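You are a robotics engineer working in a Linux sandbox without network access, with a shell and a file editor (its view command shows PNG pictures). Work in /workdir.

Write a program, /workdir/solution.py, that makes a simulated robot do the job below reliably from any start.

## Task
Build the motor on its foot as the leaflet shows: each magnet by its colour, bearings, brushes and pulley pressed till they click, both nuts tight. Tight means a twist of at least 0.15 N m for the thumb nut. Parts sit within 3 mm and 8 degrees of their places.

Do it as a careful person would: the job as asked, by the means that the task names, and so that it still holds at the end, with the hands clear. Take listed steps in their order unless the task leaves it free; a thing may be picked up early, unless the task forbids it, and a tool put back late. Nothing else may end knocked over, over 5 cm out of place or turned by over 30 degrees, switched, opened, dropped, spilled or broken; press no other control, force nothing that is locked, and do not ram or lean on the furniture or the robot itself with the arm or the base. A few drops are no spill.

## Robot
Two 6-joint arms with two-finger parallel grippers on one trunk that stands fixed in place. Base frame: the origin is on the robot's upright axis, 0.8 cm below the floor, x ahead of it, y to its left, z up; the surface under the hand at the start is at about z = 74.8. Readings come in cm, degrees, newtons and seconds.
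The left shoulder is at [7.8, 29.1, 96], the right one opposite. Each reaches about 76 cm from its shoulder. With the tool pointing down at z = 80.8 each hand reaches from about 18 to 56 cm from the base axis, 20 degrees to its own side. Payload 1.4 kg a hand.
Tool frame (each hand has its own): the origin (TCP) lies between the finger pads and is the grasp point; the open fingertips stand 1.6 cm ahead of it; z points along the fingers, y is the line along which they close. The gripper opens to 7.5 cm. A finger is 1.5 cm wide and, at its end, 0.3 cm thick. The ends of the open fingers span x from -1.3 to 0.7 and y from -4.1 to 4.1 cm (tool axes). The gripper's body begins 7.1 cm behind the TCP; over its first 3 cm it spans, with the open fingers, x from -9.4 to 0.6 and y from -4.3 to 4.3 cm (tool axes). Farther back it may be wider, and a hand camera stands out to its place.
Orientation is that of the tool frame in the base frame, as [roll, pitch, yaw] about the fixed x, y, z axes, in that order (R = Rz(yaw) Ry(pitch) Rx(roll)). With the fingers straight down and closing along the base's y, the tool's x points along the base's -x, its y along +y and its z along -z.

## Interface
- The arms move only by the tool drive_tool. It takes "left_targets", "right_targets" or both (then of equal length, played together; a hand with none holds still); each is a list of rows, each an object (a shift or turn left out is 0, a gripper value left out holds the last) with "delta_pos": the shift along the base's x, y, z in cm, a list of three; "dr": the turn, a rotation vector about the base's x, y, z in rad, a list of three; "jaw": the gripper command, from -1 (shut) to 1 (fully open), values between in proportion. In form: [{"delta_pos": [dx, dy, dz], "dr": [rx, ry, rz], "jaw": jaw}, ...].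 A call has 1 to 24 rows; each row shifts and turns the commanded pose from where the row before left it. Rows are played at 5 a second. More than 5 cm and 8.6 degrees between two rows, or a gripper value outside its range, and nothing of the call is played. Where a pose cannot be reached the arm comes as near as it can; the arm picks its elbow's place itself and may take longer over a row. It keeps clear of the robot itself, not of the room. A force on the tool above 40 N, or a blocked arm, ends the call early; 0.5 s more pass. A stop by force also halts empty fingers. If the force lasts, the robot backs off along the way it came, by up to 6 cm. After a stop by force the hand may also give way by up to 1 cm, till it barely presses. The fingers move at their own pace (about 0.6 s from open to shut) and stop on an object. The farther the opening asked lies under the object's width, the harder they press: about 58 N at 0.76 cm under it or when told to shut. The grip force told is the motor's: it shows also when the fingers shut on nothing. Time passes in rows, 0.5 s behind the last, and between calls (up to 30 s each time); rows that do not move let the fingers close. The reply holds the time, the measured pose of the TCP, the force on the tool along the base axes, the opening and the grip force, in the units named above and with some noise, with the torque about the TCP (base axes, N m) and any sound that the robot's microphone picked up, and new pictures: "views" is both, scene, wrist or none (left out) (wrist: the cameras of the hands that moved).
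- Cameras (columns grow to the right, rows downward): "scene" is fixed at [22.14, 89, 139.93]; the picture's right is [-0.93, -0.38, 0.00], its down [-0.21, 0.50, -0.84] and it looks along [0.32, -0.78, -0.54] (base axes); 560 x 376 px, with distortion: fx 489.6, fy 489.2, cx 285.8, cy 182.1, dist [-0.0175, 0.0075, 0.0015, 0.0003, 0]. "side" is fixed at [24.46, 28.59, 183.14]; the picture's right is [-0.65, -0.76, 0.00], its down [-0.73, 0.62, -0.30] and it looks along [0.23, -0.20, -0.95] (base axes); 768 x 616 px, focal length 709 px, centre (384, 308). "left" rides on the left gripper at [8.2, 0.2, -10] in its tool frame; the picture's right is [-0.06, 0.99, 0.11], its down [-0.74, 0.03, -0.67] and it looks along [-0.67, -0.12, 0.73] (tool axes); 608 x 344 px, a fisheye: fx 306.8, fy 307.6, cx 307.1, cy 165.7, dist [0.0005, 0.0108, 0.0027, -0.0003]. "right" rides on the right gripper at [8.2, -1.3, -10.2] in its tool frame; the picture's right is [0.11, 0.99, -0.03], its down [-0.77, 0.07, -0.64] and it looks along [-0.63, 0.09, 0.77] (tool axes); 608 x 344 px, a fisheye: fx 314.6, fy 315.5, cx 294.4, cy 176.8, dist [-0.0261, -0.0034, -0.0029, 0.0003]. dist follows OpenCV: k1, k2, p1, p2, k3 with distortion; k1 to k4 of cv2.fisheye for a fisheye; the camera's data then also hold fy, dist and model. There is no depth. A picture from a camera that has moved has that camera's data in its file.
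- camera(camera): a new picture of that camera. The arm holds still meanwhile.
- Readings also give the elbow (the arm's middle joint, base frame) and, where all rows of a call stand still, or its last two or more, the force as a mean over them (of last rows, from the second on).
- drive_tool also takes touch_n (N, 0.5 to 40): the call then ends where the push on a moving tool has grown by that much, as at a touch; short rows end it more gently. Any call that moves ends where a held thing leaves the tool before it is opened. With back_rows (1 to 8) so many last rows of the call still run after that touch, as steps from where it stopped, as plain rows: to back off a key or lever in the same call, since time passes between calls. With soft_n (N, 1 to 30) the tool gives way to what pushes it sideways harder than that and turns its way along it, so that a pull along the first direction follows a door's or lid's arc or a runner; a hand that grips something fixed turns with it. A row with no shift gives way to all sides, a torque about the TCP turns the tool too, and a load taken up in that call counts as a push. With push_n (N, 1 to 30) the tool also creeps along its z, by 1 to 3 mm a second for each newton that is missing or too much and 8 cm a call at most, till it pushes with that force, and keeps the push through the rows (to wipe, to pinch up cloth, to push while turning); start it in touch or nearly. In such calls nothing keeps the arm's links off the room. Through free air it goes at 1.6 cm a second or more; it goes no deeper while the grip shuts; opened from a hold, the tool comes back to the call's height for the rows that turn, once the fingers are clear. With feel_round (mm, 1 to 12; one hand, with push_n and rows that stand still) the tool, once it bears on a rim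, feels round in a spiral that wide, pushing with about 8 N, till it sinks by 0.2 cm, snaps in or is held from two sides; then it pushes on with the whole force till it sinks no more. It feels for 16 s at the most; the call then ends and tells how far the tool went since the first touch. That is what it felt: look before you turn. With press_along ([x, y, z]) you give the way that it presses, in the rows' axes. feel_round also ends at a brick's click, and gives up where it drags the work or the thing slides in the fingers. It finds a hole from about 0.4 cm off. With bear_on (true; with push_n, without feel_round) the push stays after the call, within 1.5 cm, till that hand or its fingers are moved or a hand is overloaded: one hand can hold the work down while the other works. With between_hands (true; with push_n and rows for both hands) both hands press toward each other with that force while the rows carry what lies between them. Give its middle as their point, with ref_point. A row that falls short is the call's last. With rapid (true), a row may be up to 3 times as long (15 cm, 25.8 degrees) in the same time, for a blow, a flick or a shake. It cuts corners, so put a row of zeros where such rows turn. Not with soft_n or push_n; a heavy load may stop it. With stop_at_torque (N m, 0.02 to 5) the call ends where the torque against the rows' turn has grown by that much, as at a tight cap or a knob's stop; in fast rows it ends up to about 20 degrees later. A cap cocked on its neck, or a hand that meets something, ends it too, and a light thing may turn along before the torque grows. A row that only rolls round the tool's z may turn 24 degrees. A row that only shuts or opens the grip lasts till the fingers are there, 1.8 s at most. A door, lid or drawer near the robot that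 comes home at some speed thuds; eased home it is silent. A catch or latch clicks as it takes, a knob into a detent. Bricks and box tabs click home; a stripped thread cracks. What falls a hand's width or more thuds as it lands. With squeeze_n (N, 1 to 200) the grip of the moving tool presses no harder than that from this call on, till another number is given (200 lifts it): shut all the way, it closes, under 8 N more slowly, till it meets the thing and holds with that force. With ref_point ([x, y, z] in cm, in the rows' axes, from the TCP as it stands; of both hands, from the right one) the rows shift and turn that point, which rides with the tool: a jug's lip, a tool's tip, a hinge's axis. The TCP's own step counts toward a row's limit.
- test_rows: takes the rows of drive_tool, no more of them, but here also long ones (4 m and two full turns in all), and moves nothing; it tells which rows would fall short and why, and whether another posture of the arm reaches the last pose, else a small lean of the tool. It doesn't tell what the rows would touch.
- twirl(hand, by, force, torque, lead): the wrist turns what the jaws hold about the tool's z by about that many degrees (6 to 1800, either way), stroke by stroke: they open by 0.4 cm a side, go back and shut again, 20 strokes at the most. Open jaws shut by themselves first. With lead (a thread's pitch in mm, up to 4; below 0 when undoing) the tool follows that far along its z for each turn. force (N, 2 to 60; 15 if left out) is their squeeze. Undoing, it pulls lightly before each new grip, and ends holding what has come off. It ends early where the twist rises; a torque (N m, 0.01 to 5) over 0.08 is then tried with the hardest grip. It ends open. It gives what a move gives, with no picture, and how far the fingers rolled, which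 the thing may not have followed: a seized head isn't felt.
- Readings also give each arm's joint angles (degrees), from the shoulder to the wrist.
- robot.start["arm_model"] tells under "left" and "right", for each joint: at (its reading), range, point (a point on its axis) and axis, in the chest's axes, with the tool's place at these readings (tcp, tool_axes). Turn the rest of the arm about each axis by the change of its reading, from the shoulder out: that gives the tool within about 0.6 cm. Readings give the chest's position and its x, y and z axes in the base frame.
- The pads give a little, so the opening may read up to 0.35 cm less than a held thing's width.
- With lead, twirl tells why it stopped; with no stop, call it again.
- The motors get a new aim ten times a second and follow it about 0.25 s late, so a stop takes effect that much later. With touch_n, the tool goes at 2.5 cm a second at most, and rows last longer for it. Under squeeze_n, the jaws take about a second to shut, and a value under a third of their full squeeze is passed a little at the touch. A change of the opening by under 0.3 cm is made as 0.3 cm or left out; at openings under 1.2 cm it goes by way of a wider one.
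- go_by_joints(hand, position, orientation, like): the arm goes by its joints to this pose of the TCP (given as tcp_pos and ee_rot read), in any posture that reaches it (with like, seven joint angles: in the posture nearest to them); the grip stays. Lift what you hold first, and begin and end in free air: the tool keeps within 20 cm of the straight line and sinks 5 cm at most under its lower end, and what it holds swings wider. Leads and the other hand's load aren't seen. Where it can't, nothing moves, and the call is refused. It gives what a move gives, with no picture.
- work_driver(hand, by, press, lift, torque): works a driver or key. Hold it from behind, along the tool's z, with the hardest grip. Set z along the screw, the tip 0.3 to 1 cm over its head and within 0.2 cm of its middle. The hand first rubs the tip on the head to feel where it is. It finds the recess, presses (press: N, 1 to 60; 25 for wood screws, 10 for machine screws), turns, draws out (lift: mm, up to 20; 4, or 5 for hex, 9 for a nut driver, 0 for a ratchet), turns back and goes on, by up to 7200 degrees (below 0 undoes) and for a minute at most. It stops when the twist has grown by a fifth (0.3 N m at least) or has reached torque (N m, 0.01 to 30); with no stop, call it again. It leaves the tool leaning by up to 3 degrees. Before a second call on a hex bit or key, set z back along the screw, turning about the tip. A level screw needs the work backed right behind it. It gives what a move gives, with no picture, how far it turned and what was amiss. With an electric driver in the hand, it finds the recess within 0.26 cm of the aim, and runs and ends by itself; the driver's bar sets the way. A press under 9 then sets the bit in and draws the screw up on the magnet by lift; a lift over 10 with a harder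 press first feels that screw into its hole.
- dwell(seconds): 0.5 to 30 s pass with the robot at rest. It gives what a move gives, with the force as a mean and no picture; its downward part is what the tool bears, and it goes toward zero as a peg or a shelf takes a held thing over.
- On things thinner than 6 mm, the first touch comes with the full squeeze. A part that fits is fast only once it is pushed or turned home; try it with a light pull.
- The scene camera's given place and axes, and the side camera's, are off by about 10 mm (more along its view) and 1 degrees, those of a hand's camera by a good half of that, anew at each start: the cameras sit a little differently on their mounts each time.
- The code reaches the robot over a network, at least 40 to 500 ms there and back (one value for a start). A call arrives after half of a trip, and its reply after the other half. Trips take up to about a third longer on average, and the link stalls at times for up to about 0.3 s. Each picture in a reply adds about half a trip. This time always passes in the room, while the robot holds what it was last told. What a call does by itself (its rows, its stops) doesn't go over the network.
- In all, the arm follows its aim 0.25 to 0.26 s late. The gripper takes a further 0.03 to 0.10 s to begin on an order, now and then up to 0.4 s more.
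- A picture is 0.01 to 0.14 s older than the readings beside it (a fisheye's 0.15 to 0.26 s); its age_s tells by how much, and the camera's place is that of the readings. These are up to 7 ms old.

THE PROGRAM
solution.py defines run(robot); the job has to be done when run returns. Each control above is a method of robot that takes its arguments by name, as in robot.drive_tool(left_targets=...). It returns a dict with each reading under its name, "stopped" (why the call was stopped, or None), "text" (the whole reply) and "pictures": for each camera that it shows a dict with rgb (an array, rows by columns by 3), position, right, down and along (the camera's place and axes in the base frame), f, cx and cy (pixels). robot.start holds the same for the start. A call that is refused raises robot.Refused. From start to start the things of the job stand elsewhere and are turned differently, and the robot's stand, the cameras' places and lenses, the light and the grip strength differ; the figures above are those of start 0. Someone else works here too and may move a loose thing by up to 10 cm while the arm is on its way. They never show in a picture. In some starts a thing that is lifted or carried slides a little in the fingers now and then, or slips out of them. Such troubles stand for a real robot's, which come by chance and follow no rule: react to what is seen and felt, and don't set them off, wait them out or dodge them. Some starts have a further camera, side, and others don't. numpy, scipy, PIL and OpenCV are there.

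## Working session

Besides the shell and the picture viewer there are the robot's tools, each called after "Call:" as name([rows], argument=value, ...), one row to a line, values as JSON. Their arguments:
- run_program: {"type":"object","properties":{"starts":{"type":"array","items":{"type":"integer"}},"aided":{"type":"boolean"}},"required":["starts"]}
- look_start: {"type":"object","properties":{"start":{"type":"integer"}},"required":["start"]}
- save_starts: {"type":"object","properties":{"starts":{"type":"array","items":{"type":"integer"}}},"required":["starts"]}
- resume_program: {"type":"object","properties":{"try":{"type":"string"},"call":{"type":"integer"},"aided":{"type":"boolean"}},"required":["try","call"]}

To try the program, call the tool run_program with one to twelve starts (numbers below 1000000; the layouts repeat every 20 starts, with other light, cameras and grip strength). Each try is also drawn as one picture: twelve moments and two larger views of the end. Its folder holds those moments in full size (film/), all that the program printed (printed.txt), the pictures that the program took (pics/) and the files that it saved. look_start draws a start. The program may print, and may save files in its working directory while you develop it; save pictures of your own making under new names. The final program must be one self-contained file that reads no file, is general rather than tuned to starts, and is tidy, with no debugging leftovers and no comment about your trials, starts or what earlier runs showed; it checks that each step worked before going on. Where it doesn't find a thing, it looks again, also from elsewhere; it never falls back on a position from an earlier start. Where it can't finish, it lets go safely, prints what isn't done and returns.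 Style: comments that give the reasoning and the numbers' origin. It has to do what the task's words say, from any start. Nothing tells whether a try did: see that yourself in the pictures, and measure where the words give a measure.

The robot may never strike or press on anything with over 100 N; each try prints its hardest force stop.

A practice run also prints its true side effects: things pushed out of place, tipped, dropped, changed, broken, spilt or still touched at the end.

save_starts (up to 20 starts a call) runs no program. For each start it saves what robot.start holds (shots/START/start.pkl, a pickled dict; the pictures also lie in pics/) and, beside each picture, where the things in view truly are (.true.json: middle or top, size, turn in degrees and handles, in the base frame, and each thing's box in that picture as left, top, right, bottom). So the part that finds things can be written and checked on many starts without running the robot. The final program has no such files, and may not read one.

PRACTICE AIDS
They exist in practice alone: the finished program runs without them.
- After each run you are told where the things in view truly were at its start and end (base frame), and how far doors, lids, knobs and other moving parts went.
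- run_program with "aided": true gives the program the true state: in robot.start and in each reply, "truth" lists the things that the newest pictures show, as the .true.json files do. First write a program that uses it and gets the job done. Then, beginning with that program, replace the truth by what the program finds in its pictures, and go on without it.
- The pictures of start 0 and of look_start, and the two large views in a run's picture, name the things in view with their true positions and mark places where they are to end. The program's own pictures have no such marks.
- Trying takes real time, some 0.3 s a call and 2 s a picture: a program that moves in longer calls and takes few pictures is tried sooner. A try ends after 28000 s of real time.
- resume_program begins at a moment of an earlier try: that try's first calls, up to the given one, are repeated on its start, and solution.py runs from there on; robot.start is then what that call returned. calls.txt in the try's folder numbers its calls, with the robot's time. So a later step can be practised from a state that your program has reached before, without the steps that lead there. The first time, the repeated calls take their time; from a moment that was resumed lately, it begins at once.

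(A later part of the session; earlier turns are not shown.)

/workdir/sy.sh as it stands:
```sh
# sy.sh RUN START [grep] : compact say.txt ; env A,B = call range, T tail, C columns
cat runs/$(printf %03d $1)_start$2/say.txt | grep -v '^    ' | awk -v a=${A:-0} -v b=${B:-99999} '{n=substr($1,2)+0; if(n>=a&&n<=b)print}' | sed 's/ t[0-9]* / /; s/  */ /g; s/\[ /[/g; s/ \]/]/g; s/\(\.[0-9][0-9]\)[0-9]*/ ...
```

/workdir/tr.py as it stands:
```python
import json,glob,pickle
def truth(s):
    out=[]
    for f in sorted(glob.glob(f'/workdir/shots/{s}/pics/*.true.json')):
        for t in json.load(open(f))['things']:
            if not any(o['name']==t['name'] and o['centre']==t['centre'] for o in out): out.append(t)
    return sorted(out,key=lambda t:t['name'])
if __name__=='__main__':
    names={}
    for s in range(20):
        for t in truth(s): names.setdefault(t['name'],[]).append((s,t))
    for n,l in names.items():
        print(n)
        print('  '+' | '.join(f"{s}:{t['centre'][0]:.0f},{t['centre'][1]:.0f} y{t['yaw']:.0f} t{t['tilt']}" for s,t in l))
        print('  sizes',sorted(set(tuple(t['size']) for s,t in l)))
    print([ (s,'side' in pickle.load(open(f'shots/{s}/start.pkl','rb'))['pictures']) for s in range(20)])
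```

Call:
run_program(starts=[100,101,103,105,107,109,110,117,118], aided=true)

```text
start 100: the program ran to its end; ended at 2180 s after 1141 calls; force stops 0; side effects: none; picture: runs/039_start100/film.png
truly, at the start (base frame, cm): motor foot middle [56.0, 5.6, 79.5], turned -121.0 degrees; copper armature middle [43.8, -2.1, 80.2], turned 1.0 degrees; brass spacer middle [51.8, -12.3, 75.2], turned -32.0 degrees; steel motor can middle [57.6, 37.4, 77.9], turned -99.0 degrees; end shield middle [34.4, 6.6, 75.5], turned -11.0 degrees; cooling fan middle [68.2, 47.6, 75.8], turned 114.0 degrees; ball bearing middle [47.2, -9.5, 75.2], turned -47.0 degrees; red magnet middle [37.0, 17.5, 77.0], turned -90.0 degrees; blue magnet middle [66.6, 17.4, 75.6], turned 10.0 degrees; ball bearing middle [47.1, -19.1, 75.2], turned -102.0 degrees; yellow carbon brush middle [67.9, -7.0, 75.2], turned 21.0 degrees; yellow carbon brush middle [59.2, -24.3, 75.2], turned 62.0 degrees; thumb nut middle [52.2, -20.5, 75.5], turned -167.0 degrees; thumb nut middle [41.8, -18.5, 75.5], turned 65.0 degrees; black pulley middle [30.8, 21.4, 75.5], turned -92.0 degrees; parts block middle [59.7, -11.5, 76.0], turned -87.0 degrees
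truly, at the end (base frame, cm): motor foot middle [35.2, 0.1, 79.5], turned 178.0 degrees; copper armature middle [35.2, 0.1, 82.0], turned -69.0 degrees; brass spacer middle [35.2, 0.2, 82.0], turned 1.0 degrees; steel motor can middle [35.1, 0.2, 79.4], turned 75.0 degrees; end shield middle [47.6, 24.3, 75.5], turned -11.0 degrees; cooling fan middle [68.2, 47.6, 75.8], turned 114.0 degrees; ball bearing middle [35.2, 0.1, 76.9], turned -78.0 degrees; red magnet middle [35.2, 1.8, 78.6], turned 179.0 degrees; blue magnet middle [35.1, -1.5, 78.6], turned 179.0 degrees; ball bearing middle [47.1, -19.1, 75.2], turned -102.0 degrees; yellow carbon brush middle [67.9, -7.0, 75.2], turned 21.0 degrees; yellow carbon brush middle [59.2, -24.3, 75.2], turned 62.0 degrees; thumb nut middle [52.2, -20.5, 75.5], turned -167.0 degrees; thumb nut middle [41.8, -18.5, 75.5], turned 65.0 degrees; black pulley middle [30.8, 21.4, 75.5], turned -92.0 degrees
practice drop red magnet
Trouble: the red magnet slipped out.
practice drop red magnet
Trouble: the red magnet slipped out.
practice drop blue magnet
Trouble: the blue magnet slipped out.
practice drop blue magnet
Trouble: the blue magnet slipped out.
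practice drop can
Trouble: the can slipped out.
clicks 3 []

start 101: the program ran to its end; ended at 4264 s after 1243 calls; force stops 0; side effects: none; picture: runs/039_start101/film.png
truly, at the start (base frame, cm): motor foot middle [54.9, -9.0, 78.1], turned -102.0 degrees; copper armature middle [38.0, -29.0, 78.8], turned -38.0 degrees; brass spacer middle [35.5, -38.9, 73.7], turned -147.0 degrees; steel motor can middle [43.1, -5.1, 76.4], turned -51.0 degrees; end shield middle [64.3, 6.6, 73.9], turned -54.0 degrees; cooling fan middle [59.6, 25.0, 74.3], turned -93.0 degrees; ball bearing middle [37.8, -13.1, 73.7], turned -141.0 degrees; red magnet middle [63.9, -9.7, 74.0], turned -59.0 degrees; blue magnet middle [42.0, -41.0, 74.0], turned -70.0 degrees; ball bearing middle [49.4, -32.6, 73.7], turned 49.0 degrees; yellow carbon brush middle [61.3, -23.8, 74.3], turned -130.0 degrees; yellow carbon brush middle [59.7, -32.8, 75.5], turned 80.0 degrees; thumb nut middle [34.3, -35.0, 73.9], turned 80.0 degrees; thumb nut middle [39.2, 4.9, 73.9], turned 130.0 degrees; black pulley middle [50.8, 9.6, 74.0], turned -120.0 degrees; parts block middle [60.6, -27.9, 74.5], turned -100.0 degrees
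truly, at the end (base frame, cm): motor foot middle [35.1, -3.7, 78.1], turned -176.0 degrees; copper armature middle [38.0, -29.0, 78.8], turned -38.0 degrees; brass spacer middle [35.5, -38.9, 73.7], turned -147.0 degrees; steel motor can middle [41.9, 35.7, 76.4], turned 11.0 degrees; end shield middle [64.3, 6.6, 73.9], turned -54.0 degrees; cooling fan middle [59.6, 25.0, 74.3], turned -93.0 degrees; ball bearing middle [35.1, -3.7, 75.4], turned -65.0 degrees; red magnet middle [35.0, -2.0, 77.1], turned -176.0 degrees; blue magnet middle [35.1, -6.6, 75.7], turned 180.0 degrees; ball bearing middle [49.4, -32.6, 73.7], turned 49.0 degrees; yellow carbon brush middle [61.3, -23.8, 74.3], turned -130.0 degrees; yellow carbon brush middle [59.7, -32.8, 75.5], turned 80.0 degrees; thumb nut middle [34.3, -35.0, 73.9], turned 80.0 degrees; thumb nut middle [39.2, 4.9, 73.9], turned 130.0 degrees; black pulley middle [50.8, 9.6, 74.0], turned -120.0 degrees; parts block middle [60.6, -27.9, 74.5], turned -100.0 degrees
practice drop red magnet
Trouble: the red magnet slipped out.
practice drop red magnet
Trouble: the red magnet slipped out.
practice drop blue magnet
Trouble: the blue magnet slipped out.
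Trouble: no blue magnet is found.
Trouble: no blue magnet is found.
Trouble: no blue magnet is found.
Trouble: no blue magnet is found.
Trouble: no blue magnet is found.
Trouble: no blue magnet is found.
Trouble: no blue magnet is found.
Trouble: no blue magnet is found.
Trouble: no blue magnet is found.
GAVE UP the blue magnet
clicks 2 []

start 103: the program ran to its end; ended at 3925 s after 1659 calls; force stops 0; side effects: none; picture: runs/039_start103/film.png
truly, at the start (base frame, cm): motor foot middle [55.5, 13.9, 78.1], turned 25.0 degrees; copper armature middle [33.5, 7.1, 78.8], turned -161.0 degrees; brass spacer middle [29.7, -10.0, 73.7], turned -18.0 degrees; steel motor can middle [54.4, 27.1, 76.4], turned 11.0 degrees; end shield middle [59.4, 39.5, 74.0], turned 115.0 degrees; cooling fan middle [28.9, 21.4, 74.3], turned 28.0 degrees; ball bearing middle [48.3, 1.3, 73.7], turned -177.0 degrees; red magnet middle [39.5, 54.6, 74.1], turned -147.0 degrees; blue magnet middle [47.9, 35.1, 74.1], turned 89.0 degrees; ball bearing middle [39.1, 1.2, 73.7], turned 139.0 degrees; yellow carbon brush middle [43.6, 5.7, 73.7], turned 41.0 degrees; yellow carbon brush middle [70.6, -3.0, 75.6], turned 109.0 degrees; thumb nut middle [41.9, 29.1, 74.0], turned 87.0 degrees; thumb nut middle [57.6, -5.5, 74.0], turned -80.0 degrees; black pulley middle [40.5, 35.3, 74.0], turned -28.0 degrees
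truly, at the end (base frame, cm): motor foot middle [35.9, 1.8, 78.1], turned 2.0 degrees; copper armature middle [35.9, 1.8, 80.6], turned 80.0 degrees; brass spacer middle [35.9, 1.8, 80.6], turned 23.0 degrees; steel motor can middle [20.7, 25.7, 76.2], turned 96.0 degrees; end shield middle [59.4, 39.5, 74.0], turned 115.0 degrees; cooling fan middle [26.5, 24.2, 74.3], turned -24.0 degrees; ball bearing middle [35.9, 1.8, 75.4], turned 153.0 degrees; red magnet middle [36.0, 0.1, 77.1], turned 2.0 degrees; blue magnet middle [35.9, 3.5, 77.1], turned 2.0 degrees; ball bearing middle [41.5, 22.2, 73.7], turned -162.0 degrees; yellow carbon brush middle [37.5, 20.1, 73.7], turned 11.0 degrees; yellow carbon brush middle [70.6, -3.0, 75.6], turned 109.0 degrees; thumb nut middle [41.9, 29.1, 74.0], turned 87.0 degrees; thumb nut middle [57.6, -5.5, 74.0], turned -80.0 degrees; black pulley middle [40.5, 35.3, 74.0], turned -28.0 degrees
practice drop red magnet
Trouble: the red magnet slipped out.
practice drop red magnet
Trouble: the red magnet slipped out.
practice drop blue magnet
Trouble: the blue magnet slipped out.
practice drop blue magnet
Trouble: the blue magnet slipped out.
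practice drop can
Trouble: the can slipped out.
Trouble: no can is found.
Trouble: no can is found.
Trouble: no hand can get at the can.
Trouble: no hand can get at the can.
Trouble: no hand can get at the can.
Trouble: no can is found.
Trouble: no can is found.
Trouble: no hand can get at the can.
Trouble: the can isn't found again.
GAVE UP the can
clicks 3 []

start 105: the program ran to its end; ended at 2659 s after 946 calls; force stops 0; side effects: scrap tin was pushed out of place; picture: runs/039_start105/film.png
truly, at the start (base frame, cm): motor foot middle [57.8, -8.1, 78.2], turned -93.0 degrees; copper armature middle [64.2, 2.3, 78.8], turned 172.0 degrees; brass spacer middle [45.9, -7.4, 74.1], turned -150.0 degrees; steel motor can middle [51.2, 18.9, 76.6], turned 160.0 degrees; end shield middle [36.5, 10.0, 74.3], turned -24.0 degrees; cooling fan middle [40.2, -4.7, 74.7], turned 163.0 degrees; ball bearing middle [47.5, -11.7, 74.1], turned -97.0 degrees; red magnet middle [69.1, 11.3, 74.4], turned -85.0 degrees; blue magnet middle [58.3, 38.4, 74.4], turned 65.0 degrees; ball bearing middle [50.1, -17.8, 74.1], turned 143.0 degrees; yellow carbon brush middle [65.0, -20.7, 74.1], turned -56.0 degrees; yellow carbon brush middle [68.7, -26.3, 74.1], turned 73.0 degrees; thumb nut middle [52.6, 29.2, 74.3], turned -46.0 degrees; thumb nut middle [51.9, -39.8, 74.3], turned -62.0 degrees; black pulley middle [54.8, -35.2, 74.4], turned -80.0 degrees; parts block middle [53.8, -23.3, 74.9], turned -138.0 degrees
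truly, at the end (base frame, cm): motor foot middle [37.1, 0.0, 78.2], turned 178.0 degrees; copper armature middle [64.2, 2.3, 78.8], turned 172.0 degrees; brass spacer middle [49.2, -35.2, 74.1], turned -179.0 degrees; steel motor can middle [51.2, 18.9, 76.6], turned 160.0 degrees; end shield middle [36.5, 10.0, 74.3], turned -24.0 degrees; cooling fan middle [41.3, -35.2, 74.7], turned 133.0 degrees; ball bearing middle [45.0, -31.5, 74.1], turned -156.0 degrees; red magnet middle [35.0, -3.0, 75.7], turned -142.0 degrees; blue magnet middle [58.3, 38.4, 74.4], turned 65.0 degrees; ball bearing middle [37.1, 0.0, 75.7], turned -135.0 degrees; yellow carbon brush middle [65.0, -20.7, 74.1], turned -56.0 degrees; yellow carbon brush middle [68.7, -26.3, 74.1], turned 73.0 degrees; thumb nut middle [52.6, 29.2, 74.3], turned -46.0 degrees; thumb nut middle [51.9, -39.8, 74.3], turned -62.0 degrees; black pulley middle [54.8, -35.2, 74.4], turned -80.0 degrees; parts block middle [53.8, -23.3, 74.9], turned -138.0 degrees
practice drop red magnet
Trouble: the red magnet slipped out.
Trouble: no red magnet is found.
Trouble: the red magnet isn't where it was.
Trouble: the red magnet isn't found again.
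Trouble: the red magnet isn't where it was.
Trouble: the red magnet isn't where it was.
Trouble: the fingers missed the red magnet.
Trouble: the red magnet isn't found again.
Trouble: the red magnet isn't where it was.
Trouble: the red magnet isn't found again.
GAVE UP the red magnet
clicks 1 []

start 107: the program ran to its end; ended at 1857 s after 1177 calls; force stops 0; side effects: none; picture: runs/039_start107/film.png
truly, at the start (base frame, cm): motor foot middle [55.1, 3.9, 79.8], turned -88.0 degrees; copper armature middle [41.6, -9.2, 80.5], turned -23.0 degrees; brass spacer middle [62.2, -31.8, 75.2], turned 116.0 degrees; steel motor can middle [65.8, 26.6, 78.0], turned 66.0 degrees; end shield middle [50.9, 36.0, 75.4], turned -89.0 degrees; cooling fan middle [42.5, 18.1, 75.8], turned 3.0 degrees; ball bearing middle [30.3, -7.2, 75.2], turned 132.0 degrees; red magnet middle [37.4, 8.5, 75.6], turned 113.0 degrees; blue magnet middle [43.6, -28.3, 75.6], turned -110.0 degrees; ball bearing middle [37.2, -22.1, 75.2], turned -65.0 degrees; yellow carbon brush middle [56.8, -7.3, 75.2], turned -147.0 degrees; yellow carbon brush middle [58.0, -24.4, 77.1], turned 85.0 degrees; thumb nut middle [55.3, 18.6, 75.4], turned -46.0 degrees; thumb nut middle [46.8, -10.8, 75.4], turned -88.0 degrees; black pulley middle [42.8, 30.7, 75.5], turned 118.0 degrees; parts block middle [58.5, -19.2, 76.0], turned -95.0 degrees
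truly, at the end (base frame, cm): motor foot middle [33.3, 2.7, 79.8], turned 4.0 degrees; copper armature middle [33.3, 2.7, 82.4], turned 43.0 degrees; brass spacer middle [33.2, 2.7, 82.4], turned -158.0 degrees; steel motor can middle [33.2, 2.7, 79.7], turned 68.0 degrees; end shield middle [50.9, 36.0, 75.4], turned -89.0 degrees; cooling fan middle [42.5, 18.1, 75.8], turned 3.0 degrees; ball bearing middle [33.3, 2.7, 77.0], turned 145.0 degrees; red magnet middle [33.4, 0.9, 78.8], turned 4.0 degrees; ball bearing middle [37.2, -22.1, 75.2], turned -65.0 degrees; yellow carbon brush middle [56.8, -7.3, 75.2], turned -147.0 degrees; yellow carbon brush middle [58.0, -24.4, 77.1], turned 85.0 degrees; thumb nut middle [55.3, 18.6, 75.4], turned -46.0 degrees; thumb nut middle [46.8, -10.8, 75.4], turned -88.0 degrees; black pulley middle [42.8, 30.7, 75.5], turned 118.0 degrees; parts block middle [58.5, -19.2, 76.0], turned -95.0 degrees
practice drop red magnet
Trouble: the red magnet slipped out.
practice drop red magnet
Trouble: the red magnet slipped out.
practice drop blue magnet
Trouble: the blue magnet slipped out.
practice drop blue magnet
Trouble: the blue magnet slipped out.
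practice drop can
Trouble: the can slipped out.
clicks 3 []

start 109: the program ran to its end; ended at 2045 s after 986 calls; force stops 0; side effects: none; picture: runs/039_start109/film.png
truly, at the start (base frame, cm): motor foot middle [57.9, -2.9, 79.4], turned -100.0 degrees; copper armature middle [37.4, -7.2, 80.0], turned 142.0 degrees; brass spacer middle [49.2, -2.0, 75.3], turned 154.0 degrees; steel motor can middle [62.1, 23.7, 77.8], turned -85.0 degrees; end shield middle [57.8, 11.6, 75.5], turned 100.0 degrees; cooling fan middle [30.7, 15.3, 75.9], turned -73.0 degrees; ball bearing middle [48.0, -16.7, 75.3], turned 92.0 degrees; red magnet middle [47.0, 6.8, 75.6], turned -148.0 degrees; blue magnet middle [67.0, 6.5, 75.6], turned 111.0 degrees; ball bearing middle [42.4, -23.0, 75.3], turned 51.0 degrees; yellow carbon brush middle [57.5, -23.0, 75.3], turned -110.0 degrees; yellow carbon brush middle [70.5, -19.0, 75.3], turned -34.0 degrees; thumb nut middle [46.6, -32.6, 75.5], turned 143.0 degrees; thumb nut middle [51.2, -31.3, 75.5], turned 46.0 degrees; black pulley middle [50.6, 19.4, 75.6], turned -134.0 degrees; parts block middle [64.0, -20.5, 76.1], turned -86.0 degrees
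truly, at the end (base frame, cm): motor foot middle [33.3, 5.6, 79.4], turned -14.0 degrees; copper armature middle [33.3, 5.6, 81.7], turned -140.0 degrees; brass spacer middle [33.3, 5.6, 81.8], turned 115.0 degrees; steel motor can middle [33.3, 5.7, 79.3], turned 109.0 degrees; end shield middle [39.5, 21.5, 75.5], turned 101.0 degrees; cooling fan middle [41.5, 35.4, 75.9], turned 136.0 degrees; ball bearing middle [33.3, 5.6, 76.9], turned 117.0 degrees; red magnet middle [32.9, 4.1, 78.5], turned -13.0 degrees; blue magnet middle [33.7, 7.2, 78.5], turned -11.0 degrees; ball bearing middle [42.4, -23.0, 75.3], turned 51.0 degrees; yellow carbon brush middle [57.5, -23.0, 75.3], turned -110.0 degrees; yellow carbon brush middle [70.5, -19.0, 75.3], turned -34.0 degrees; thumb nut middle [46.6, -32.6, 75.5], turned 143.0 degrees; thumb nut middle [51.2, -31.3, 75.5], turned 46.0 degrees; black pulley middle [50.6, 19.4, 75.6], turned -134.0 degrees; parts block middle [64.0, -20.5, 76.1], turned -86.0 degrees
practice drop red magnet
Trouble: the red magnet slipped out.
practice drop red magnet
Trouble: the red magnet slipped out.
practice drop blue magnet
Trouble: the blue magnet slipped out.
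practice drop blue magnet
Trouble: the blue magnet slipped out.
practice drop can
Trouble: the can slipped out.
clicks 3 []

start 110: the program ran to its end; ended at 1749 s after 937 calls; force stops 0; side effects: none; picture: runs/039_start110/film.png
truly, at the start (base frame, cm): motor foot middle [50.3, 16.6, 78.7], turned -154.0 degrees; copper armature middle [32.3, 4.0, 79.4], turned 140.0 degrees; brass spacer middle [64.0, 24.7, 74.3], turned -23.0 degrees; steel motor can middle [61.7, 48.2, 77.0], turned 96.0 degrees; end shield middle [29.0, 33.7, 74.6], turned 124.0 degrees; cooling fan middle [44.6, 42.1, 74.9], turned 20.0 degrees; ball bearing middle [37.9, 11.4, 74.3], turned 112.0 degrees; red magnet middle [50.8, 55.0, 74.7], turned -25.0 degrees; blue magnet middle [54.0, 33.6, 74.7], turned 82.0 degrees; ball bearing middle [54.1, 4.5, 74.3], turned -172.0 degrees; yellow carbon brush middle [68.8, 24.3, 74.3], turned -50.0 degrees; yellow carbon brush middle [69.0, 8.6, 74.3], turned -70.0 degrees; thumb nut middle [46.7, -2.0, 74.6], turned -118.0 degrees; thumb nut middle [59.8, -10.9, 74.6], turned 108.0 degrees; black pulley middle [54.1, 67.0, 74.6], turned 8.0 degrees
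truly, at the end (base frame, cm): motor foot middle [35.3, 2.8, 78.7], turned -168.0 degrees; copper armature middle [35.3, 2.8, 81.2], turned 161.0 degrees; brass spacer middle [35.3, 2.8, 81.2], turned -63.0 degrees; steel motor can middle [35.3, 2.8, 78.6], turned 11.0 degrees; end shield middle [29.0, 33.7, 74.6], turned 124.0 degrees; cooling fan middle [44.6, 42.1, 74.9], turned 20.0 degrees; ball bearing middle [35.3, 2.8, 76.1], turned 46.0 degrees; red magnet middle [34.9, 4.5, 77.8], turned -168.0 degrees; blue magnet middle [35.7, 1.1, 77.8], turned -166.0 degrees; ball bearing middle [54.1, 4.5, 74.3], turned -172.0 degrees; yellow carbon brush middle [68.8, 24.3, 74.3], turned -50.0 degrees; yellow carbon brush middle [69.0, 8.6, 74.3], turned -70.0 degrees; thumb nut middle [47.0, -0.6, 74.6], turned -102.0 degrees; thumb nut middle [59.8, -10.9, 74.6], turned 108.0 degrees; black pulley middle [54.1, 67.0, 74.6], turned 8.0 degrees
Trouble: the bearing isn't where it was.
practice drop red magnet
Trouble: the red magnet slipped out.
practice drop red magnet
Trouble: the red magnet slipped out.
practice drop blue magnet
Trouble: the blue magnet slipped out.
practice drop blue magnet
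Trouble: the blue magnet slipped out.
practice drop can
Trouble: the can slipped out.
clicks 3 []

start 117: the program ran to its end; ended at 3563 s after 1582 calls; force stops 1, the hardest at 40 N; side effects: none; picture: runs/039_start117/film.png
truly, at the start (base frame, cm): motor foot middle [53.1, 5.4, 78.0], turned 95.0 degrees; copper armature middle [37.5, 5.4, 78.7], turned 121.0 degrees; brass spacer middle [35.8, -22.9, 73.6], turned 169.0 degrees; steel motor can middle [31.6, 20.0, 76.3], turned 155.0 degrees; end shield middle [67.4, 45.3, 73.9], turned -1.0 degrees; cooling fan middle [52.7, 33.9, 74.2], turned -161.0 degrees; ball bearing middle [42.3, -4.3, 73.6], turned -38.0 degrees; red magnet middle [65.0, 22.2, 74.0], turned 176.0 degrees; blue magnet middle [55.5, 23.8, 74.0], turned -67.0 degrees; ball bearing middle [37.2, 14.1, 73.6], turned -118.0 degrees; yellow carbon brush middle [68.3, -10.0, 73.6], turned -18.0 degrees; yellow carbon brush middle [59.7, -19.1, 75.5], turned 101.0 degrees; thumb nut middle [45.8, -12.6, 73.9], turned 10.0 degrees; thumb nut middle [52.1, -19.2, 73.9], turned 77.0 degrees; black pulley middle [44.7, 27.1, 73.9], turned -70.0 degrees; parts block middle [58.7, -14.2, 74.4], turned -79.0 degrees
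truly, at the end (base frame, cm): motor foot middle [35.9, 1.4, 78.0], turned -179.0 degrees; copper armature middle [35.9, 1.5, 80.5], turned -145.0 degrees; brass spacer middle [35.8, 1.5, 80.5], turned 167.0 degrees; steel motor can middle [35.8, 1.5, 77.9], turned -169.0 degrees; end shield middle [67.4, 45.3, 73.9], turned -1.0 degrees; cooling fan middle [52.7, 33.9, 74.2], turned -161.0 degrees; ball bearing middle [37.5, -14.0, 73.6], turned 20.0 degrees; red magnet middle [35.9, 3.1, 77.0], turned -180.0 degrees; blue magnet middle [35.9, -0.3, 77.0], turned -178.0 degrees; ball bearing middle [35.9, 1.4, 75.3], turned -138.0 degrees; yellow carbon brush middle [68.3, -10.0, 73.6], turned -18.0 degrees; yellow carbon brush middle [59.7, -19.1, 75.5], turned 101.0 degrees; thumb nut middle [45.8, -12.6, 73.9], turned 10.0 degrees; thumb nut middle [52.1, -19.2, 73.9], turned 77.0 degrees; black pulley middle [44.7, 27.1, 73.9], turned -70.0 degrees; parts block middle [58.7, -14.2, 74.4], turned -79.0 degrees
practice drop red magnet
Trouble: the red magnet slipped out.
practice drop red magnet
Trouble: the red magnet slipped out.
practice drop blue magnet
Trouble: the blue magnet slipped out.
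Trouble: the blue magnet isn't found again.
Trouble: the fingers missed the blue magnet.
practice drop blue magnet
Trouble: the blue magnet slipped out.
Trouble: the blue magnet didn't stay where it was set down.
Trouble: the fingers missed the blue magnet.
practice drop armature
Trouble: the armature slipped out.
clicks 3 []

start 118: the program ran to its end; ended at 1990 s after 1168 calls; force stops 0; side effects: none; picture: runs/039_start118/film.png
truly, at the start (base frame, cm): motor foot middle [52.9, 26.3, 79.4], turned 16.0 degrees; copper armature middle [38.0, 4.5, 80.1], turned 159.0 degrees; brass spacer middle [48.9, -1.1, 74.7], turned -6.0 degrees; steel motor can middle [35.1, 29.3, 77.6], turned 137.0 degrees; end shield middle [37.0, 16.8, 75.0], turned -102.0 degrees; cooling fan middle [44.9, 68.3, 75.3], turned 19.0 degrees; ball bearing middle [44.0, 9.0, 74.7], turned 158.0 degrees; red magnet middle [54.1, -15.4, 75.1], turned 76.0 degrees; blue magnet middle [42.7, 48.5, 75.1], turned 96.0 degrees; ball bearing middle [44.0, 21.7, 74.7], turned 112.0 degrees; yellow carbon brush middle [60.9, 14.2, 74.7], turned 10.0 degrees; yellow carbon brush middle [62.8, 10.7, 74.7], turned -58.0 degrees; thumb nut middle [55.9, 35.7, 75.0], turned 119.0 degrees; thumb nut middle [54.1, -2.2, 75.0], turned -25.0 degrees; black pulley middle [46.1, 40.7, 75.0], turned -4.0 degrees; parts block middle [55.3, 10.7, 75.6], turned -76.0 degrees
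truly, at the end (base frame, cm): motor foot middle [36.5, 3.6, 79.4], turned -14.0 degrees; copper armature middle [36.5, 3.6, 82.0], turned 139.0 degrees; brass spacer middle [36.6, 3.7, 82.1], turned 42.0 degrees; steel motor can middle [36.5, 3.6, 79.3], turned 85.0 degrees; end shield middle [33.7, -13.9, 75.0], turned -66.0 degrees; cooling fan middle [44.9, 68.3, 75.3], turned 19.0 degrees; ball bearing middle [49.3, 36.2, 74.7], turned -173.0 degrees; red magnet middle [36.1, 1.9, 78.3], turned -12.0 degrees; blue magnet middle [36.9, 5.4, 78.3], turned -14.0 degrees; ball bearing middle [36.5, 3.6, 76.5], turned 8.0 degrees; yellow carbon brush middle [60.9, 14.2, 74.7], turned 10.0 degrees; yellow carbon brush middle [62.8, 10.7, 74.7], turned -58.0 degrees; thumb nut middle [55.9, 35.7, 75.0], turned 119.0 degrees; thumb nut middle [54.1, -2.2, 75.0], turned -25.0 degrees; black pulley middle [46.1, 40.7, 75.0], turned -4.0 degrees; parts block middle [55.3, 10.7, 75.6], turned -76.0 degrees
Trouble: the can isn't where it was.
practice drop red magnet
Trouble: the red magnet slipped out.
practice drop red magnet
Trouble: the red magnet slipped out.
practice drop blue magnet
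Trouble: the blue magnet slipped out.
practice drop blue magnet
Trouble: the blue magnet slipped out.
practice drop can
Trouble: the can slipped out.
clicks 3 []
```

```bash
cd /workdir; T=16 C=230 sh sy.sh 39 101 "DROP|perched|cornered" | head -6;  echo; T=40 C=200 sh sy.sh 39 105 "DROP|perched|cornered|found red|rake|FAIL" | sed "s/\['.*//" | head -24
```

```text
#946 perched blue magnet [('.14', array([35.55, -6.79, 73.83]), np.float64(.47), False, np.True_)] <gnet [35.1 -6.6] y180 t74 [74.3 77.1]>
#966 perched blue magnet [('.17', array([35.07, -7.61, 74.]), np.float64(-.48), False, np.True_)] <gnet [35.1 -6.6] y180 t74 [74.3 77.1]>
#1021 perched blue magnet [('.17', array([34.93, -7.67, 73.66]), np.float64(.80), True, np.True_)] <gnet [35.1 -6.6] y180 t74 [74.3 77.1]>
#1027 perched blue magnet [('.23', array([77.82, 77.34, 79.42]), np.float64(-.14), True, np.False_)] <gnet [35.1 -6.6] y180 t74 [74.3 77.1]>
#1037 perched blue magnet [('.20', array([35. , -7.26, 74.5]), np.float64(-.60), True, np.True_)] <gnet [35.1 -6.6] y180 t74 [74.3 77.1]>
#1045 perched blue magnet [('.17', array([35.22, -7.08, 74.17]), np.float64(.67), True, np.True_)] <gnet [35.1 -6.6] y180 t74 [74.3 77.1]>

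#388 perched red magnet [('.19', array([35.31, -3.97, 73.89]), np.float64(-.60), True, np.True_)] <gnet [35.0 -3.0] y-142 t90 [74.2 77.2]>
#398 perched red magnet [('.21', array([35.15, -4.42, 73.06]), np.float64(.56), True, np.True_)] <gnet [35.0 -3.0] y-142 t90 [74.2 77.2]>
#398 FAILURE no red magnet is found 
#417 perched red magnet [('.16', array([35.25, -4.44, 73.08]), np.float64(.86), True, np.True_)] <gnet [35.0 -3.0] y-142 t90 [74.2 77.2]>
#469 perched red magnet [('.15', array([36.14, -4.7 , 74.31]), np.float64(-.32), True, np.True_)] <gnet [35.0 -3.0] y-142 t90 [74.2 77.2]>
#476 perched red magnet [('.33', array([64.24, 59.81, 74.76]), np.float64(-.27), True, np.True_)] <gnet [35.0 -3.0] y-142 t90 [74.2 77.2]>
#476 cornered red magnet [-27.15 -64.63 1.54] [-.42 -.87 -.28]
#480 FAILURE the red magnet isn't where it was 
#498 perched red magnet [('.35', array([64.93, 60.26, 73.84]), np.float64(.66), True, np.True_)] <gnet [35.0 -3.0] y-142 t90 [74.2 77.2]>
#498 cornered red magnet [-27.63 -65.19 .56] [.03 .75 .66]
#513 rake [-6.67 -3.43 -.] red magnet left -.77 [-22.3 71.9 53.32 7.9 90.77 -87.27] [2.67 1.38 .2] <gnet [35.0 -3.0] y-142 t90 [74.2 77.2]>
#516 raked [-3.58 -1.55 .85]
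#522 FAILURE the red magnet isn't found again 
#539 found red m[65.6 54.2]0/.47
#542 FAILURE the red magnet isn't where it was 
#560 found red m[60.7 58.8]0/.48
#562 FAILURE the red magnet isn't where it was 
#578 perched red magnet [('.18', array([65.82, 53.96, 72.27]), np.float64(.40), True, np.True_)] <gnet [35.0 -3.0] y-142 t90 [74.2 77.2]>
#630 perched red magnet [('.16', array([36.42, -4.25, 75.15]), np.float64(.40), False, np.True_)] <gnet [35.0 -3.0] y-142 t90 [74.2 77.2]>
#636 perched red magnet [('.22', array([66.03, 54.4 , 72.86]), np.float64(.05), True, np.True_)] <gnet [35.0 -3.0] y-142 t90 [74.2 77.2]>
#640 found red m[60.7 58.8]0/.38
#684 FAILURE the fingers missed the red magnet 
#703 perched red magnet [('.10', array([65.15, 54.6 , 78.21]), np.float64(.38), True, np.False_)] <gnet [35.0 -3.0] y-142 t90 [74.2 77.2]>
#754 perched red magnet [('.18', array([36.31, -4.31, 74.98]), np.float64(-.37), False, np.True_)] <gnet [35.0 -3.0] y-142 t90 [74.2 77.2]>
```

```bash
cd /workdir && sed -n '/^class Finder/,/def perched/p' src/i_find.py | grep -v '^$' | head -150; sed -n '/def collect/,$p' src/i_find.py
```

```text
class Finder:
    """Looks for parts in registered views: colour suggests places, the outline picks the pose, the edges confirm it."""
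    CELL = 4                           # map cells to a cell of the search
    def __init__(self, room, views, known, near=None, effort=1):
        self.table, self.views, self.known, self.near, self.effort = room.table, views, [], near, effort
        self.rejected = []  # dbg
        self.cells = self.table.points(np.stack(np.meshgrid(*(np.arange(0, n, self.CELL) for n in MAP_SIZE)), -1) + 1.5)
        # What is dropped may come to lie on the foot's plate or on the block.
        for body in (body for body in known if body.kind in ("foot", "block")):
            self.cells[body.covers(self.cells), 2] += body.shape.prisms[1].high * body.scale
        self.free = {view: self.unblocked(view) for view in views}
        self.maps = [self.materials(view) for view in views]
        self.votes = {height: [self.voters(view, height) for view in views] for height in (0.6, 1.8, 5.0)}
        # Parts lie in gaps of the bare table that are less than 16 cm wide.
        bare = np.pad((self.table.weight[::self.CELL, ::self.CELL] > 0).astype(np.uint8), 20)
        bare = cv2.morphologyEx(bare, cv2.MORPH_OPEN, disc(2))
        self.on_table = cv2.morphologyEx(bare, cv2.MORPH_CLOSE, disc(16))[20:-20, 20:-20] > 0
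        if near is not None:
            self.on_table &= np.linalg.norm(self.cells - near, axis=-1) < 16
        for body in known:
            self.explain(body)
    def unblocked(self, view):
        """1 where a view shows neither its own hand nor the other arm."""
        free, other, (tool, width) = view.free, view.arm.other, view.other_hand
        balls = arm_balls(other, other.kin.solve(tool)[0], width, loaded=False)
        for offset, uv, radius in zip(balls[:, :3] - view.T[:3, 3], view.project(balls[:, :3]), balls[:, 3]):
            if unit(offset) @ view.T[:3, 2] > 0.2:
                pixels = (1.25 * radius + 0.3) * view.lens.focal[0] / np.linalg.norm(offset)
                cv2.circle(free, tuple(map(int, uv)), int(pixels), 0, -1)
        return free
    def materials(self, view):
        """For each pixel, in 255ths, how like each material it is, and last how unlike the table."""
        logs = np.log(blur(view.rgb.astype(np.float32), 0.6) + 8)
        tint = tints(logs) - self.table.tint[view.arm.side]
        bare = (np.abs(tint[..., 0]) < 0.06) * (np.abs(tint[..., 1]) < 0.2) * self.free[view]
        light, share = haze(bare * logs[..., 1]), haze(bare)       # the bare table round about tells how bright the light is
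        bright = logs[..., 1] - (light + 0.01 * light.sum() / (share.sum() + 1e-6)) / (share + 0.01)
        colour = np.dstack([bright, tint @ np.linalg.inv([[-0.4, 1], [0.6, 0.3]])]).astype(np.float32)
        # The table's grain is redder than its ground, and shadows make it darker.
        thing = 1 - likeness((np.dstack([bright, tint]) - [-0.06, 0, 0.06]) / [0.13, 0.028, 0.075])
        layers = [likeness((colour - np.float32(mean)) / np.float32(width)) * thing for mean, width in COLOURS.values()]
        for metal in ("steel", "brass", "copper"):
            layers[CHANNEL[metal]] = np.maximum(layers[CHANNEL[metal]], np.clip(5 * bright - 1.1, 0, 0.5))       # it may glare
        return (255 * np.array([*layers, thing]) * self.free[view]).astype(np.uint8)
    def pixels(self, view, points):
        uv = view.project(points).round().astype(np.int32)
        return np.clip(uv[..., 1], 0, view.lens.shape[0] - 1), np.clip(uv[..., 0], 0, view.lens.shape[1] - 1)
    def voters(self, view, height):
        pixels = self.pixels(view, self.cells + height * UP)
        far = np.linalg.norm(self.cells - view.T[:3, 3], axis=-1) / 45     # from 45 cm on, the smallest part is under 10 pixels
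        return pixels, self.free[view][pixels] / (1 + far ** 6).astype(np.float32)
    def explain(self, body):
        """Takes a body's own pixels out of the search."""
        self.known.append(body)
        own = [CHANNEL[prism.colour] for prism in body.shape.prisms]
        for view, maps in zip(self.views, self.maps):
            mask = np.zeros(view.lens.shape, np.uint8)
            if unit(body.middle() - view.T[:3, 3]) @ view.T[:3, 2] > 0.3:
                for prism in body.shape.prisms:
                    corners = view.project(body.world(prism.corners())).round().astype(np.int32)
                    cv2.fillConvexPoly(mask, cv2.convexHull(corners), 1)
                rows, columns = cv2.dilate(mask, disc(2)).nonzero()
                maps[:, rows, columns] = maps[:, rows, columns] * (1 - maps[own][:, rows, columns].max(0) / 255)
                maps[-1, rows, columns] = 0
    def share(self, channel, height):
        """For each cell, the share of the views that show a material at some height over it."""
        votes = self.votes[height]
        total = sum(maps[channel][pixels] * weight for maps, (pixels, weight) in zip(self.maps, votes))
        return total / (sum(weight for _, weight in votes) + 0.1) / 255
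    def too_wide(self):
        """The cells of things wider than any part that may still be unknown: the leaflet, and the room round the table."""
        things, radius = (self.share(-1, 0.6) > 0.6).astype(np.uint8), 16
        if len(self.known) > 12 and {"foot", "block"} <= {body.kind for body in self.known}:
            things, radius = cv2.morphologyEx(things, cv2.MORPH_CLOSE, disc(2)), 9
        return cv2.dilate(cv2.erode(things, disc(radius)), disc(round(1.4 * radius))) > 0
    def places(self, kind, channel, count):
        """Points on the table where most views show a patch of a material that has the part's size."""
        radius = np.sort(np.ptp(SHAPES[kind].box, axis=0))[1] / 2 * GRID / self.CELL
        merit, possible = np.zeros(self.cells.shape[:2], np.float32), self.on_table & ~self.too_wide()
        for height in (height for height in self.votes if height < SHAPES[kind].box[1, 2]):
            share = self.share(channel, height) ** 2 * possible
            merit = np.maximum(merit, blur(share, 0.5 * radius) - blur(share, 1.3 * radius + 1))
        found = []
        while len(found) < count and merit.max() > (0.2 / self.effort * found[0][0] if found else 0.005):
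            found.append((merit.max(), self.cells.reshape(-1, 3)[merit.argmax()]))
            merit[np.linalg.norm(self.cells - found[-1][1], axis=-1) < radius * self.CELL / GRID + 1] = 0
        return [place for _, place in found]
    def witnesses(self, body, count=3):
        """The views that show a place best."""
        points = body.corners()[::3] * 0.7 + 0.3 * body.middle()
        merits = [unhidden(view, points, self.known).mean() / ((view.T[:3, 3] - body.middle()) ** 2).sum() for view in self.views]
        return [k for k in np.argsort(merits)[:-count - 1:-1] if merits[k] > 0.25 * max(merits)]
    def overlap(self, body, which, shifts):
        """For each shift of the body, the share that its outline and colours have in common with what is seen there."""
        common, joint, size = np.zeros(len(shifts)), np.full(len(shifts), 5.0), 26
        for k in which:
            view, maps, eye = self.views[k], self.maps[k], self.views[k].T[:3, 3]
            axes = np.linalg.svd((body.middle() - eye)[None])[2][1:]
            steps = np.linspace(-1, 1, size) * (np.abs((body.corners() - body.middle()) @ axes.T).max() * 1.25 + 0.25)
            points = body.middle() + np.stack(np.meshgrid(steps, steps), -1).reshape(-1, 2) @ axes
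            rays = unit(points - eye)
            depths = body.entries(eye, rays)
            inside = np.isfinite(depths.min(0))
            points[inside] = eye + rays[inside] * depths.min(0)[inside, None]
            outside = cv2.distanceTransform((~inside).reshape(size, size).astype(np.uint8), cv2.DIST_L2, 3).ravel()
            seen = unhidden(view, points, self.known)
            channels = np.array([CHANNEL[prism.colour] for prism in body.shape.prisms])[depths.argmin(0)[inside & seen]]
            fringe = (outside > 0) & (outside < 3.2)
            own, round_about = (self.pixels(view, points[chosen & seen] + shifts[:, None]) for chosen in (inside, fringe))
            present = np.unique(channels)[:, None, None]
            within, beyond = (maps[(present, *pixels)].max(0, initial=0) for pixels in (own, round_about))
            common += (0.8 * maps[(channels, *own)] + 0.2 * within).sum(1) / 255
            joint += len(channels) + (0.7 * beyond + 0.3 * maps[-1][round_about]).sum(1) / 255
        return common / joint
    def guesses(self, kind, scale, place):
        """For each face that the part may lie on, its likeliest pose near a place, with the overlap and the views."""
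        reach = 0.35 * SHAPES[kind].radius + 0.5
        shifts = np.array(list(itertools.product(*[np.linspace(-reach, reach, 11)] * 2, [0])))
        for face, turns in faces(kind):
            trials, which = [], None
            for turn in turns:
                body = Body(kind, pose(about(UP, turn) @ face), scale)
                body.T = shifted(grounded(body, place[2]), (place - body.middle()) * [1, 1, 0])
                which = which or self.witnesses(body)
                shares = self.overlap(body, which, shifts)
                trials.append((shares.max(), body.at(shifted(body.T, shifts[shares.argmax()])), which))
            _, body, _ = max(trials, key=lambda trial: trial[0])
            # The patch may have been one end of the part, so the best guess can move on.
            shares = self.overlap(body, which, 0.7 * shifts)
            yield shares.max(), body.at(shifted(body.T, 0.7 * shifts[shares.argmax()])), which
    def marks(self, foot):
        """Only its red and blue marks tell the foot's sides apart: this is below 0 if the views show them the other way round."""
        points, votes = foot.world([[x, y, 1.25] for y in (-3.54, 3.54) for x in (-1.3, 0, 1.3)]), 0.0
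        for view, maps in zip(self.views, self.maps):
            red, blue = (maps[CHANNEL[colour]][self.pixels(view, points)].astype(float) for colour in ("red", "blue"))
            votes += (red - blue) * unhidden(view, points, self.known) @ np.repeat([1, -1], 3)
        return votes
    def confirm(self, body, which, sizing=False, anyhow=False):
        """Fits a guess to the edges, and rates it by both outline and edges."""
        views = [self.views[k] for k in which]
        shift = 0.12 + 0.05 * body.shape.radius
        basis = spread(5, shift) if anyhow else on_table(0 if is_round(body) and upright(body) else 7, shift)
        for _ in range(3 * sizing):
            body.scale *= Fit([body], views, basis, self.known, zoom=0.04).size
        fit = Fit([body], views, basis, self.known, rounds=4, zoom=0.015)
        if body.kind == "foot" and self.marks(body) < 0:
            body.T = body.T @ pose(about(UP, 180))
        share = self.overlap(body, which, np.zeros((1, 3)))[0]
        body.info = (share, fit.support)  # dbg
        # A true part shows a third of its edges or more. Its plain underside has few to miss, so that has to fit better.
    def collect(self, wanted, scale, ratings=(SURE, LIKELY)):
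        """Finds what it can of a list of kinds. Where two kinds claim one place, the better match has it."""
        wanted, found = list(wanted), []
        for least in ratings:
            rated = [pair for kind in dict.fromkeys(wanted) for pair in self.search(kind, scale, wanted.count(kind))]
            for merit, body in sorted(rated, key=lambda pair: -pair[0]):
                if merit > least and body.kind in wanted and self.fits_in(body):
                    wanted.remove(body.kind)
                    found.append(body)
                    self.explain(body)
                    body.merit = merit  # dbg
                elif self.fits_in(body):  # dbg
                    self.rejected.append((merit, body))  # dbg
        return found
```

```bash
cd /workdir; ls -l --time-style=full-iso runs/039_start{100,101,117}/{solution.py,ck_00.pkl,say.txt,film.png} runs/038_start82/{solution.py,film.png} | awk '{print $6,substr($7,1,8),$9}'; uptime
```

```text
1970-01-01 00:00:00 runs/038_start82/film.png
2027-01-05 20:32:09 runs/038_start82/solution.py
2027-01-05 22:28:03 runs/039_start100/ck_00.pkl
1970-01-01 00:00:00 runs/039_start100/film.png
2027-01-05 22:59:28 runs/039_start100/say.txt
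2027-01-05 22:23:26 runs/039_start100/solution.py
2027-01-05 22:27:56 runs/039_start101/ck_00.pkl
1970-01-01 00:00:00 runs/039_start101/film.png
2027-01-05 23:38:46 runs/039_start101/say.txt
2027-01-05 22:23:16 runs/039_start101/solution.py
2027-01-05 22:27:48 runs/039_start117/ck_00.pkl
1970-01-01 00:00:00 runs/039_start117/film.png
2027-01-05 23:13:19 runs/039_start117/say.txt
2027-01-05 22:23:22 runs/039_start117/solution.py
 05:20:06 up 1 day, 11:03,  0 users,  load average: 0.03, 0.02, 0.00
```

```bash
cd /workdir && T=40 C=200 sh sy.sh 39 103 "DROP can|perched can|cornered can|found.*can|rake.*can|FAIL.* can" | sed "s/\['.*//; s/np.float64//; s/array//" | tail -22; echo; T=60 C=170 sh sy.sh 39 117 "DROP|cornered|rake|FAIL|TEXT.*stop|ROUGH" | sed "s/ \['f.*//; s/<.*//" | tail -22; grep -c cornered runs/039_start*/say.txt | tr '\n' ' '
```

```text
#1305 cornered can [56.36 60.88 -2.06] [.5 .86 -.13]
#1305 FAILURE no hand can get at the can 
#1322 perched can [('.08', ([82.71, 52.06, 83.09]), (.77), True, np.False_)] < can [20.7 25.7] y96 t90 [72.2 80.3]>
#1374 perched can [('.23', ([89.05, 54.26, 74.82]), (.71), True, np.True_)] < can [20.7 25.7] y96 t90 [72.2 80.3]>
#1379 perched can [('.09', ([83.21, 69.96, 78.12]), (.04), True, np.False_)] < can [20.7 25.7] y96 t90 [72.2 80.3]>
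#1384 perched can [('.26', ([85.17, 68.51, 75.63]), (.26), True, np.True_)] < can [20.7 25.7] y96 t90 [72.2 80.3]>
#1392 perched can [('.10', ([24.54, -8.83, 84.82]), (-.08), True, np.False_)] < can [20.7 25.7] y96 t90 [72.2 80.3]>
#1392 FAILURE no can is found 
#1409 perched can [('.15', ([86.21, 61.73, 77.3]), (-.03), True, np.False_)] < can [20.7 25.7] y96 t90 [72.2 80.3]>
#1453 perched can [('.36', ([80.93, 55.76, 85.66]), (-.08), True, np.False_)] < can [20.7 25.7] y96 t90 [72.2 80.3]>
#1458 perched can [('.07', ([60.99, -63.28, 81.23]), (.93), True, np.False_)] < can [20.7 25.7] y96 t90 [72.2 80.3]>
#1462 perched can [('.38', ([81.5 , 52.1 , 84.14]), (-.25), True, np.False_)] < can [20.7 25.7] y96 t90 [72.2 80.3]>
#1475 perched can [('.04', ([32.18, -7.44, 86.51]), (.01), True, np.False_)] < can [20.7 25.7] y96 t90 [72.2 80.3]>
#1475 FAILURE no can is found 
#1490 perched can [('.07', ([86.36, 65.14, 75.27]), (-.03), True, np.True_)] < can [20.7 25.7] y96 t90 [72.2 80.3]>
#1540 perched can [('.40', ([86.65, 61.08, 75.63]), (.09), True, np.True_)] < can [20.7 25.7] y96 t90 [72.2 80.3]>
#1540 cornered can [52.93 57.5 2.59] [-.07 .99 .1]
#1540 FAILURE no hand can get at the can 
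#1559 perched can [('.24', ([77.18, 53.41, 85.54]), (.89), True, np.False_)] < can [20.7 25.7] y96 t90 [72.2 80.3]>
#1603 found can[71.5 27.9]0/.38
#1633 rake [-7.5 .24 -.] can left -.74 [7.07 73.8 43.83 21.61 94.41 -82.01] [1.68 .06 1.47] < can [20.7 25.7] y96 t90 [72.2 80.3]>
#1650 FAILURE the can isn't found again 

#1550 TEXT ['stops so far: 1, the hardest at 40 N'] ['stops so far']
#1551 TEXT ['stops so far: 1, the hardest at 40 N'] ['stops so far']
#1552 TEXT ['stops so far: 1, the hardest at 40 N'] ['stops so far']
#1553 TEXT ['stops so far: 1, the hardest at 40 N'] ['stops so far']
#1555 TEXT ['stops so far: 1, the hardest at 40 N'] ['stops so far']
#1557 TEXT ['stops so far: 1, the hardest at 40 N'] ['stops so far']
#1560 TEXT ['stops so far: 1, the hardest at 40 N'] ['stops so far']
#1561 TEXT ['stops so far: 1, the hardest at 40 N'] ['stops so far']
#1563 TEXT ['stops so far: 1, the hardest at 40 N'] ['stops so far']
#1565 TEXT ['stops so far: 1, the hardest at 40 N'] ['stops so far']
#1567 TEXT ['stops so far: 1, the hardest at 40 N'] ['stops so far']
#1569 TEXT ['stops so far: 1, the hardest at 40 N'] ['stops so far']
#1571 TEXT ['stops so far: 1, the hardest at 40 N'] ['stops so far']
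#1572 TEXT ['stops so far: 1, the hardest at 40 N'] ['stops so far']
#1575 TEXT ['stops so far: 1, the hardest at 40 N'] ['stops so far']
#1576 TEXT ['stops so far: 1, the hardest at 40 N'] ['stops so far']
#1577 TEXT ['stops so far: 1, the hardest at 40 N'] ['stops so far']
#1578 TEXT ['stops so far: 1, the hardest at 40 N'] ['stops so far']
#1579 TEXT ['stops so far: 1, the hardest at 40 N'] ['stops so far']
#1580 TEXT ['stops so far: 1, the hardest at 40 N'] ['stops so far']
#1581 TEXT ['stops so far: 1, the hardest at 40 N'] ['stops so far']
#1582 TEXT ['stops so far: 1, the hardest at 40 N'] ['stops so far']
runs/039_start100/say.txt:0 runs/039_start101/say.txt:0 runs/039_start103/say.txt:4 runs/039_start105/say.txt:5 runs/039_start107/say.txt:0 runs/039_start109/say.txt:0 runs/039_start110/say.txt:0 runs/039_start117/say.txt:1 runs/039_start118/say.txt:0 
```

```bash
cd /workdir && T=60 C=190 sh sy.sh 39 117 "DROP|cornered|rake|FAIL|stopped in|ROUGH|perched" | sed "s/ \['f.*//; s/np.float64//; s/array//" | tail -22; T=200 C=170 sh sy.sh 39 103 "DROP can|perched can|found.*can|rake.*can" | head -5 | sed "s/np.float64//; s/array//"; grep -n "MAP_LOW\b.*=\|^SURE\|^LIKELY" src/*.py; sed -n '/^def views_at/,$p' off.py | tail -12
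```

```text
#262 DROP red magnet [3.36 4.18 9.2]
#264 FAILURE the red magnet slipped out
#333 DROP red magnet [-3.1 2.74 7.9]
#335 FAILURE the red magnet slipped out
#588 DROP blue magnet [3.86 3.36 8.21]
#590 FAILURE the blue magnet slipped out
#611 perched blue magnet [('.24', ([28.98, -1.88, 74.03]), (.66), True, np.True_)] <gnet [30.0 -1.7] y178 t90 [73.0 76.0]>
#665 perched blue magnet [('.37', ([29.31, -1.49, 72.45]), (.30), True, np.True_)] <gnet [30.0 -1.7] y178 t90 [73.0 76.0]>
#665 cornered blue magnet [6.79 2.5 -.66] [.88 .36 .3]
#675 rake [.06 -4. .] blue magnet right -.99 [58.62 42.67 98.55 41.04 90.59 -79.37] [-.05 2.28 1.88] <gnet [30.0 -1.7] y178 t90 [73.0 76.0]>
#676 raked [.09 -1.41 1.85]
#688 FAILURE the blue magnet isn't found again
#751 FAILURE the fingers missed the blue magnet
#837 DROP blue magnet [.47 4.52 6.97]
#839 FAILURE the blue magnet slipped out
#1032 FAILURE the blue magnet didn't stay where it was set down
#1267 TEXT ['stops so far: 1, the hardest at 40 N', 'stopped in row 2 (left hand): the force on the tool passed its limit at 40 N (the readings are from after the stop); the commanded pose i
#1270 FAILURE the fingers missed the blue magnet
#1391 DROP armature [1.09 4.37 14.63]
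#1393 FAILURE the armature slipped out
#1413 perched armature [('.50', ([35.09, -8.02, 75.48]), (.14), True, np.True_)] <ture [35.0 -7.8] y7 t81 [71.9 79.4]>
#43 found nut[42. 29.1]1/.76 blue [48. 35.1]0/.73 pulle[40.6 35.3]1/.73 fan[29. 21.3]1/.71 red m[39.7 54.6]0/.71 shiel[59.5 39.5]1/.70 nut[57.7 -5.6]1/.66 space[29.8 -10.
#1003 DROP can [-1.82 4.27 21.22]
#1026 perched can [('.18', ([21.14, -7.25, 85.39]), (.11), True, np.False_)] < can [20.7 25.7] y96 t90 [72.2 80.3]>
#1074 perched can [('.17', ([81.78, 53.58, 85.16]), (-.86), True, np.False_)] < can [20.7 25.7] y96 t90 [72.2 80.3]>
#1079 perched can [('.14', ([86.53, 73.11, 73.3]), (.02), True, np.True_)] < can [20.7 25.7] y96 t90 [72.2 80.3]>
src/e_table.py:6:MAP_LOW, MAP_SIZE = np.array([16.0, -72.0]), (76 * GRID, 160 * GRID)   # all that the arms can reach
src/i_find.py:19:SURE, LIKELY = 0.47, 0.36              # ratings of a match, from 0 to 1; by chance things reach some 0.3
    """rebuild the registered views of calls a..b"""
    import json
    L=load(n,s);cams=[i for i,l in enumerate(L) if l[0]=='camera']
    fs=sorted([f for f in glob.glob(rd(n,s)+'/pics/*.png') if not os.path.basename(f).startswith('000_')],key=lambda f:int(os.path.basename(f).split('_')[0]))[-len(cams):]
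    out=[]
    for i,f in zip(cams,fs):
        if a<=i+base<=b:
            for arm in w.arms: arm.read([l[2] for l in L[:i] if 'left_ee_rot' in l[2]][-1]);arm.residue=np.zeros(6)
            arm=[x for x in w.arms if x.side==L[i][1]['camera']][0];assert arm.side in f
            J=json.load(open(f[:-3]+'json'));J['rgb']=cv2.imread(f)[:,:,::-1]
            v=View(arm,J);w.table.register(v);v.call=i+base;out.append(v)
    return out
```

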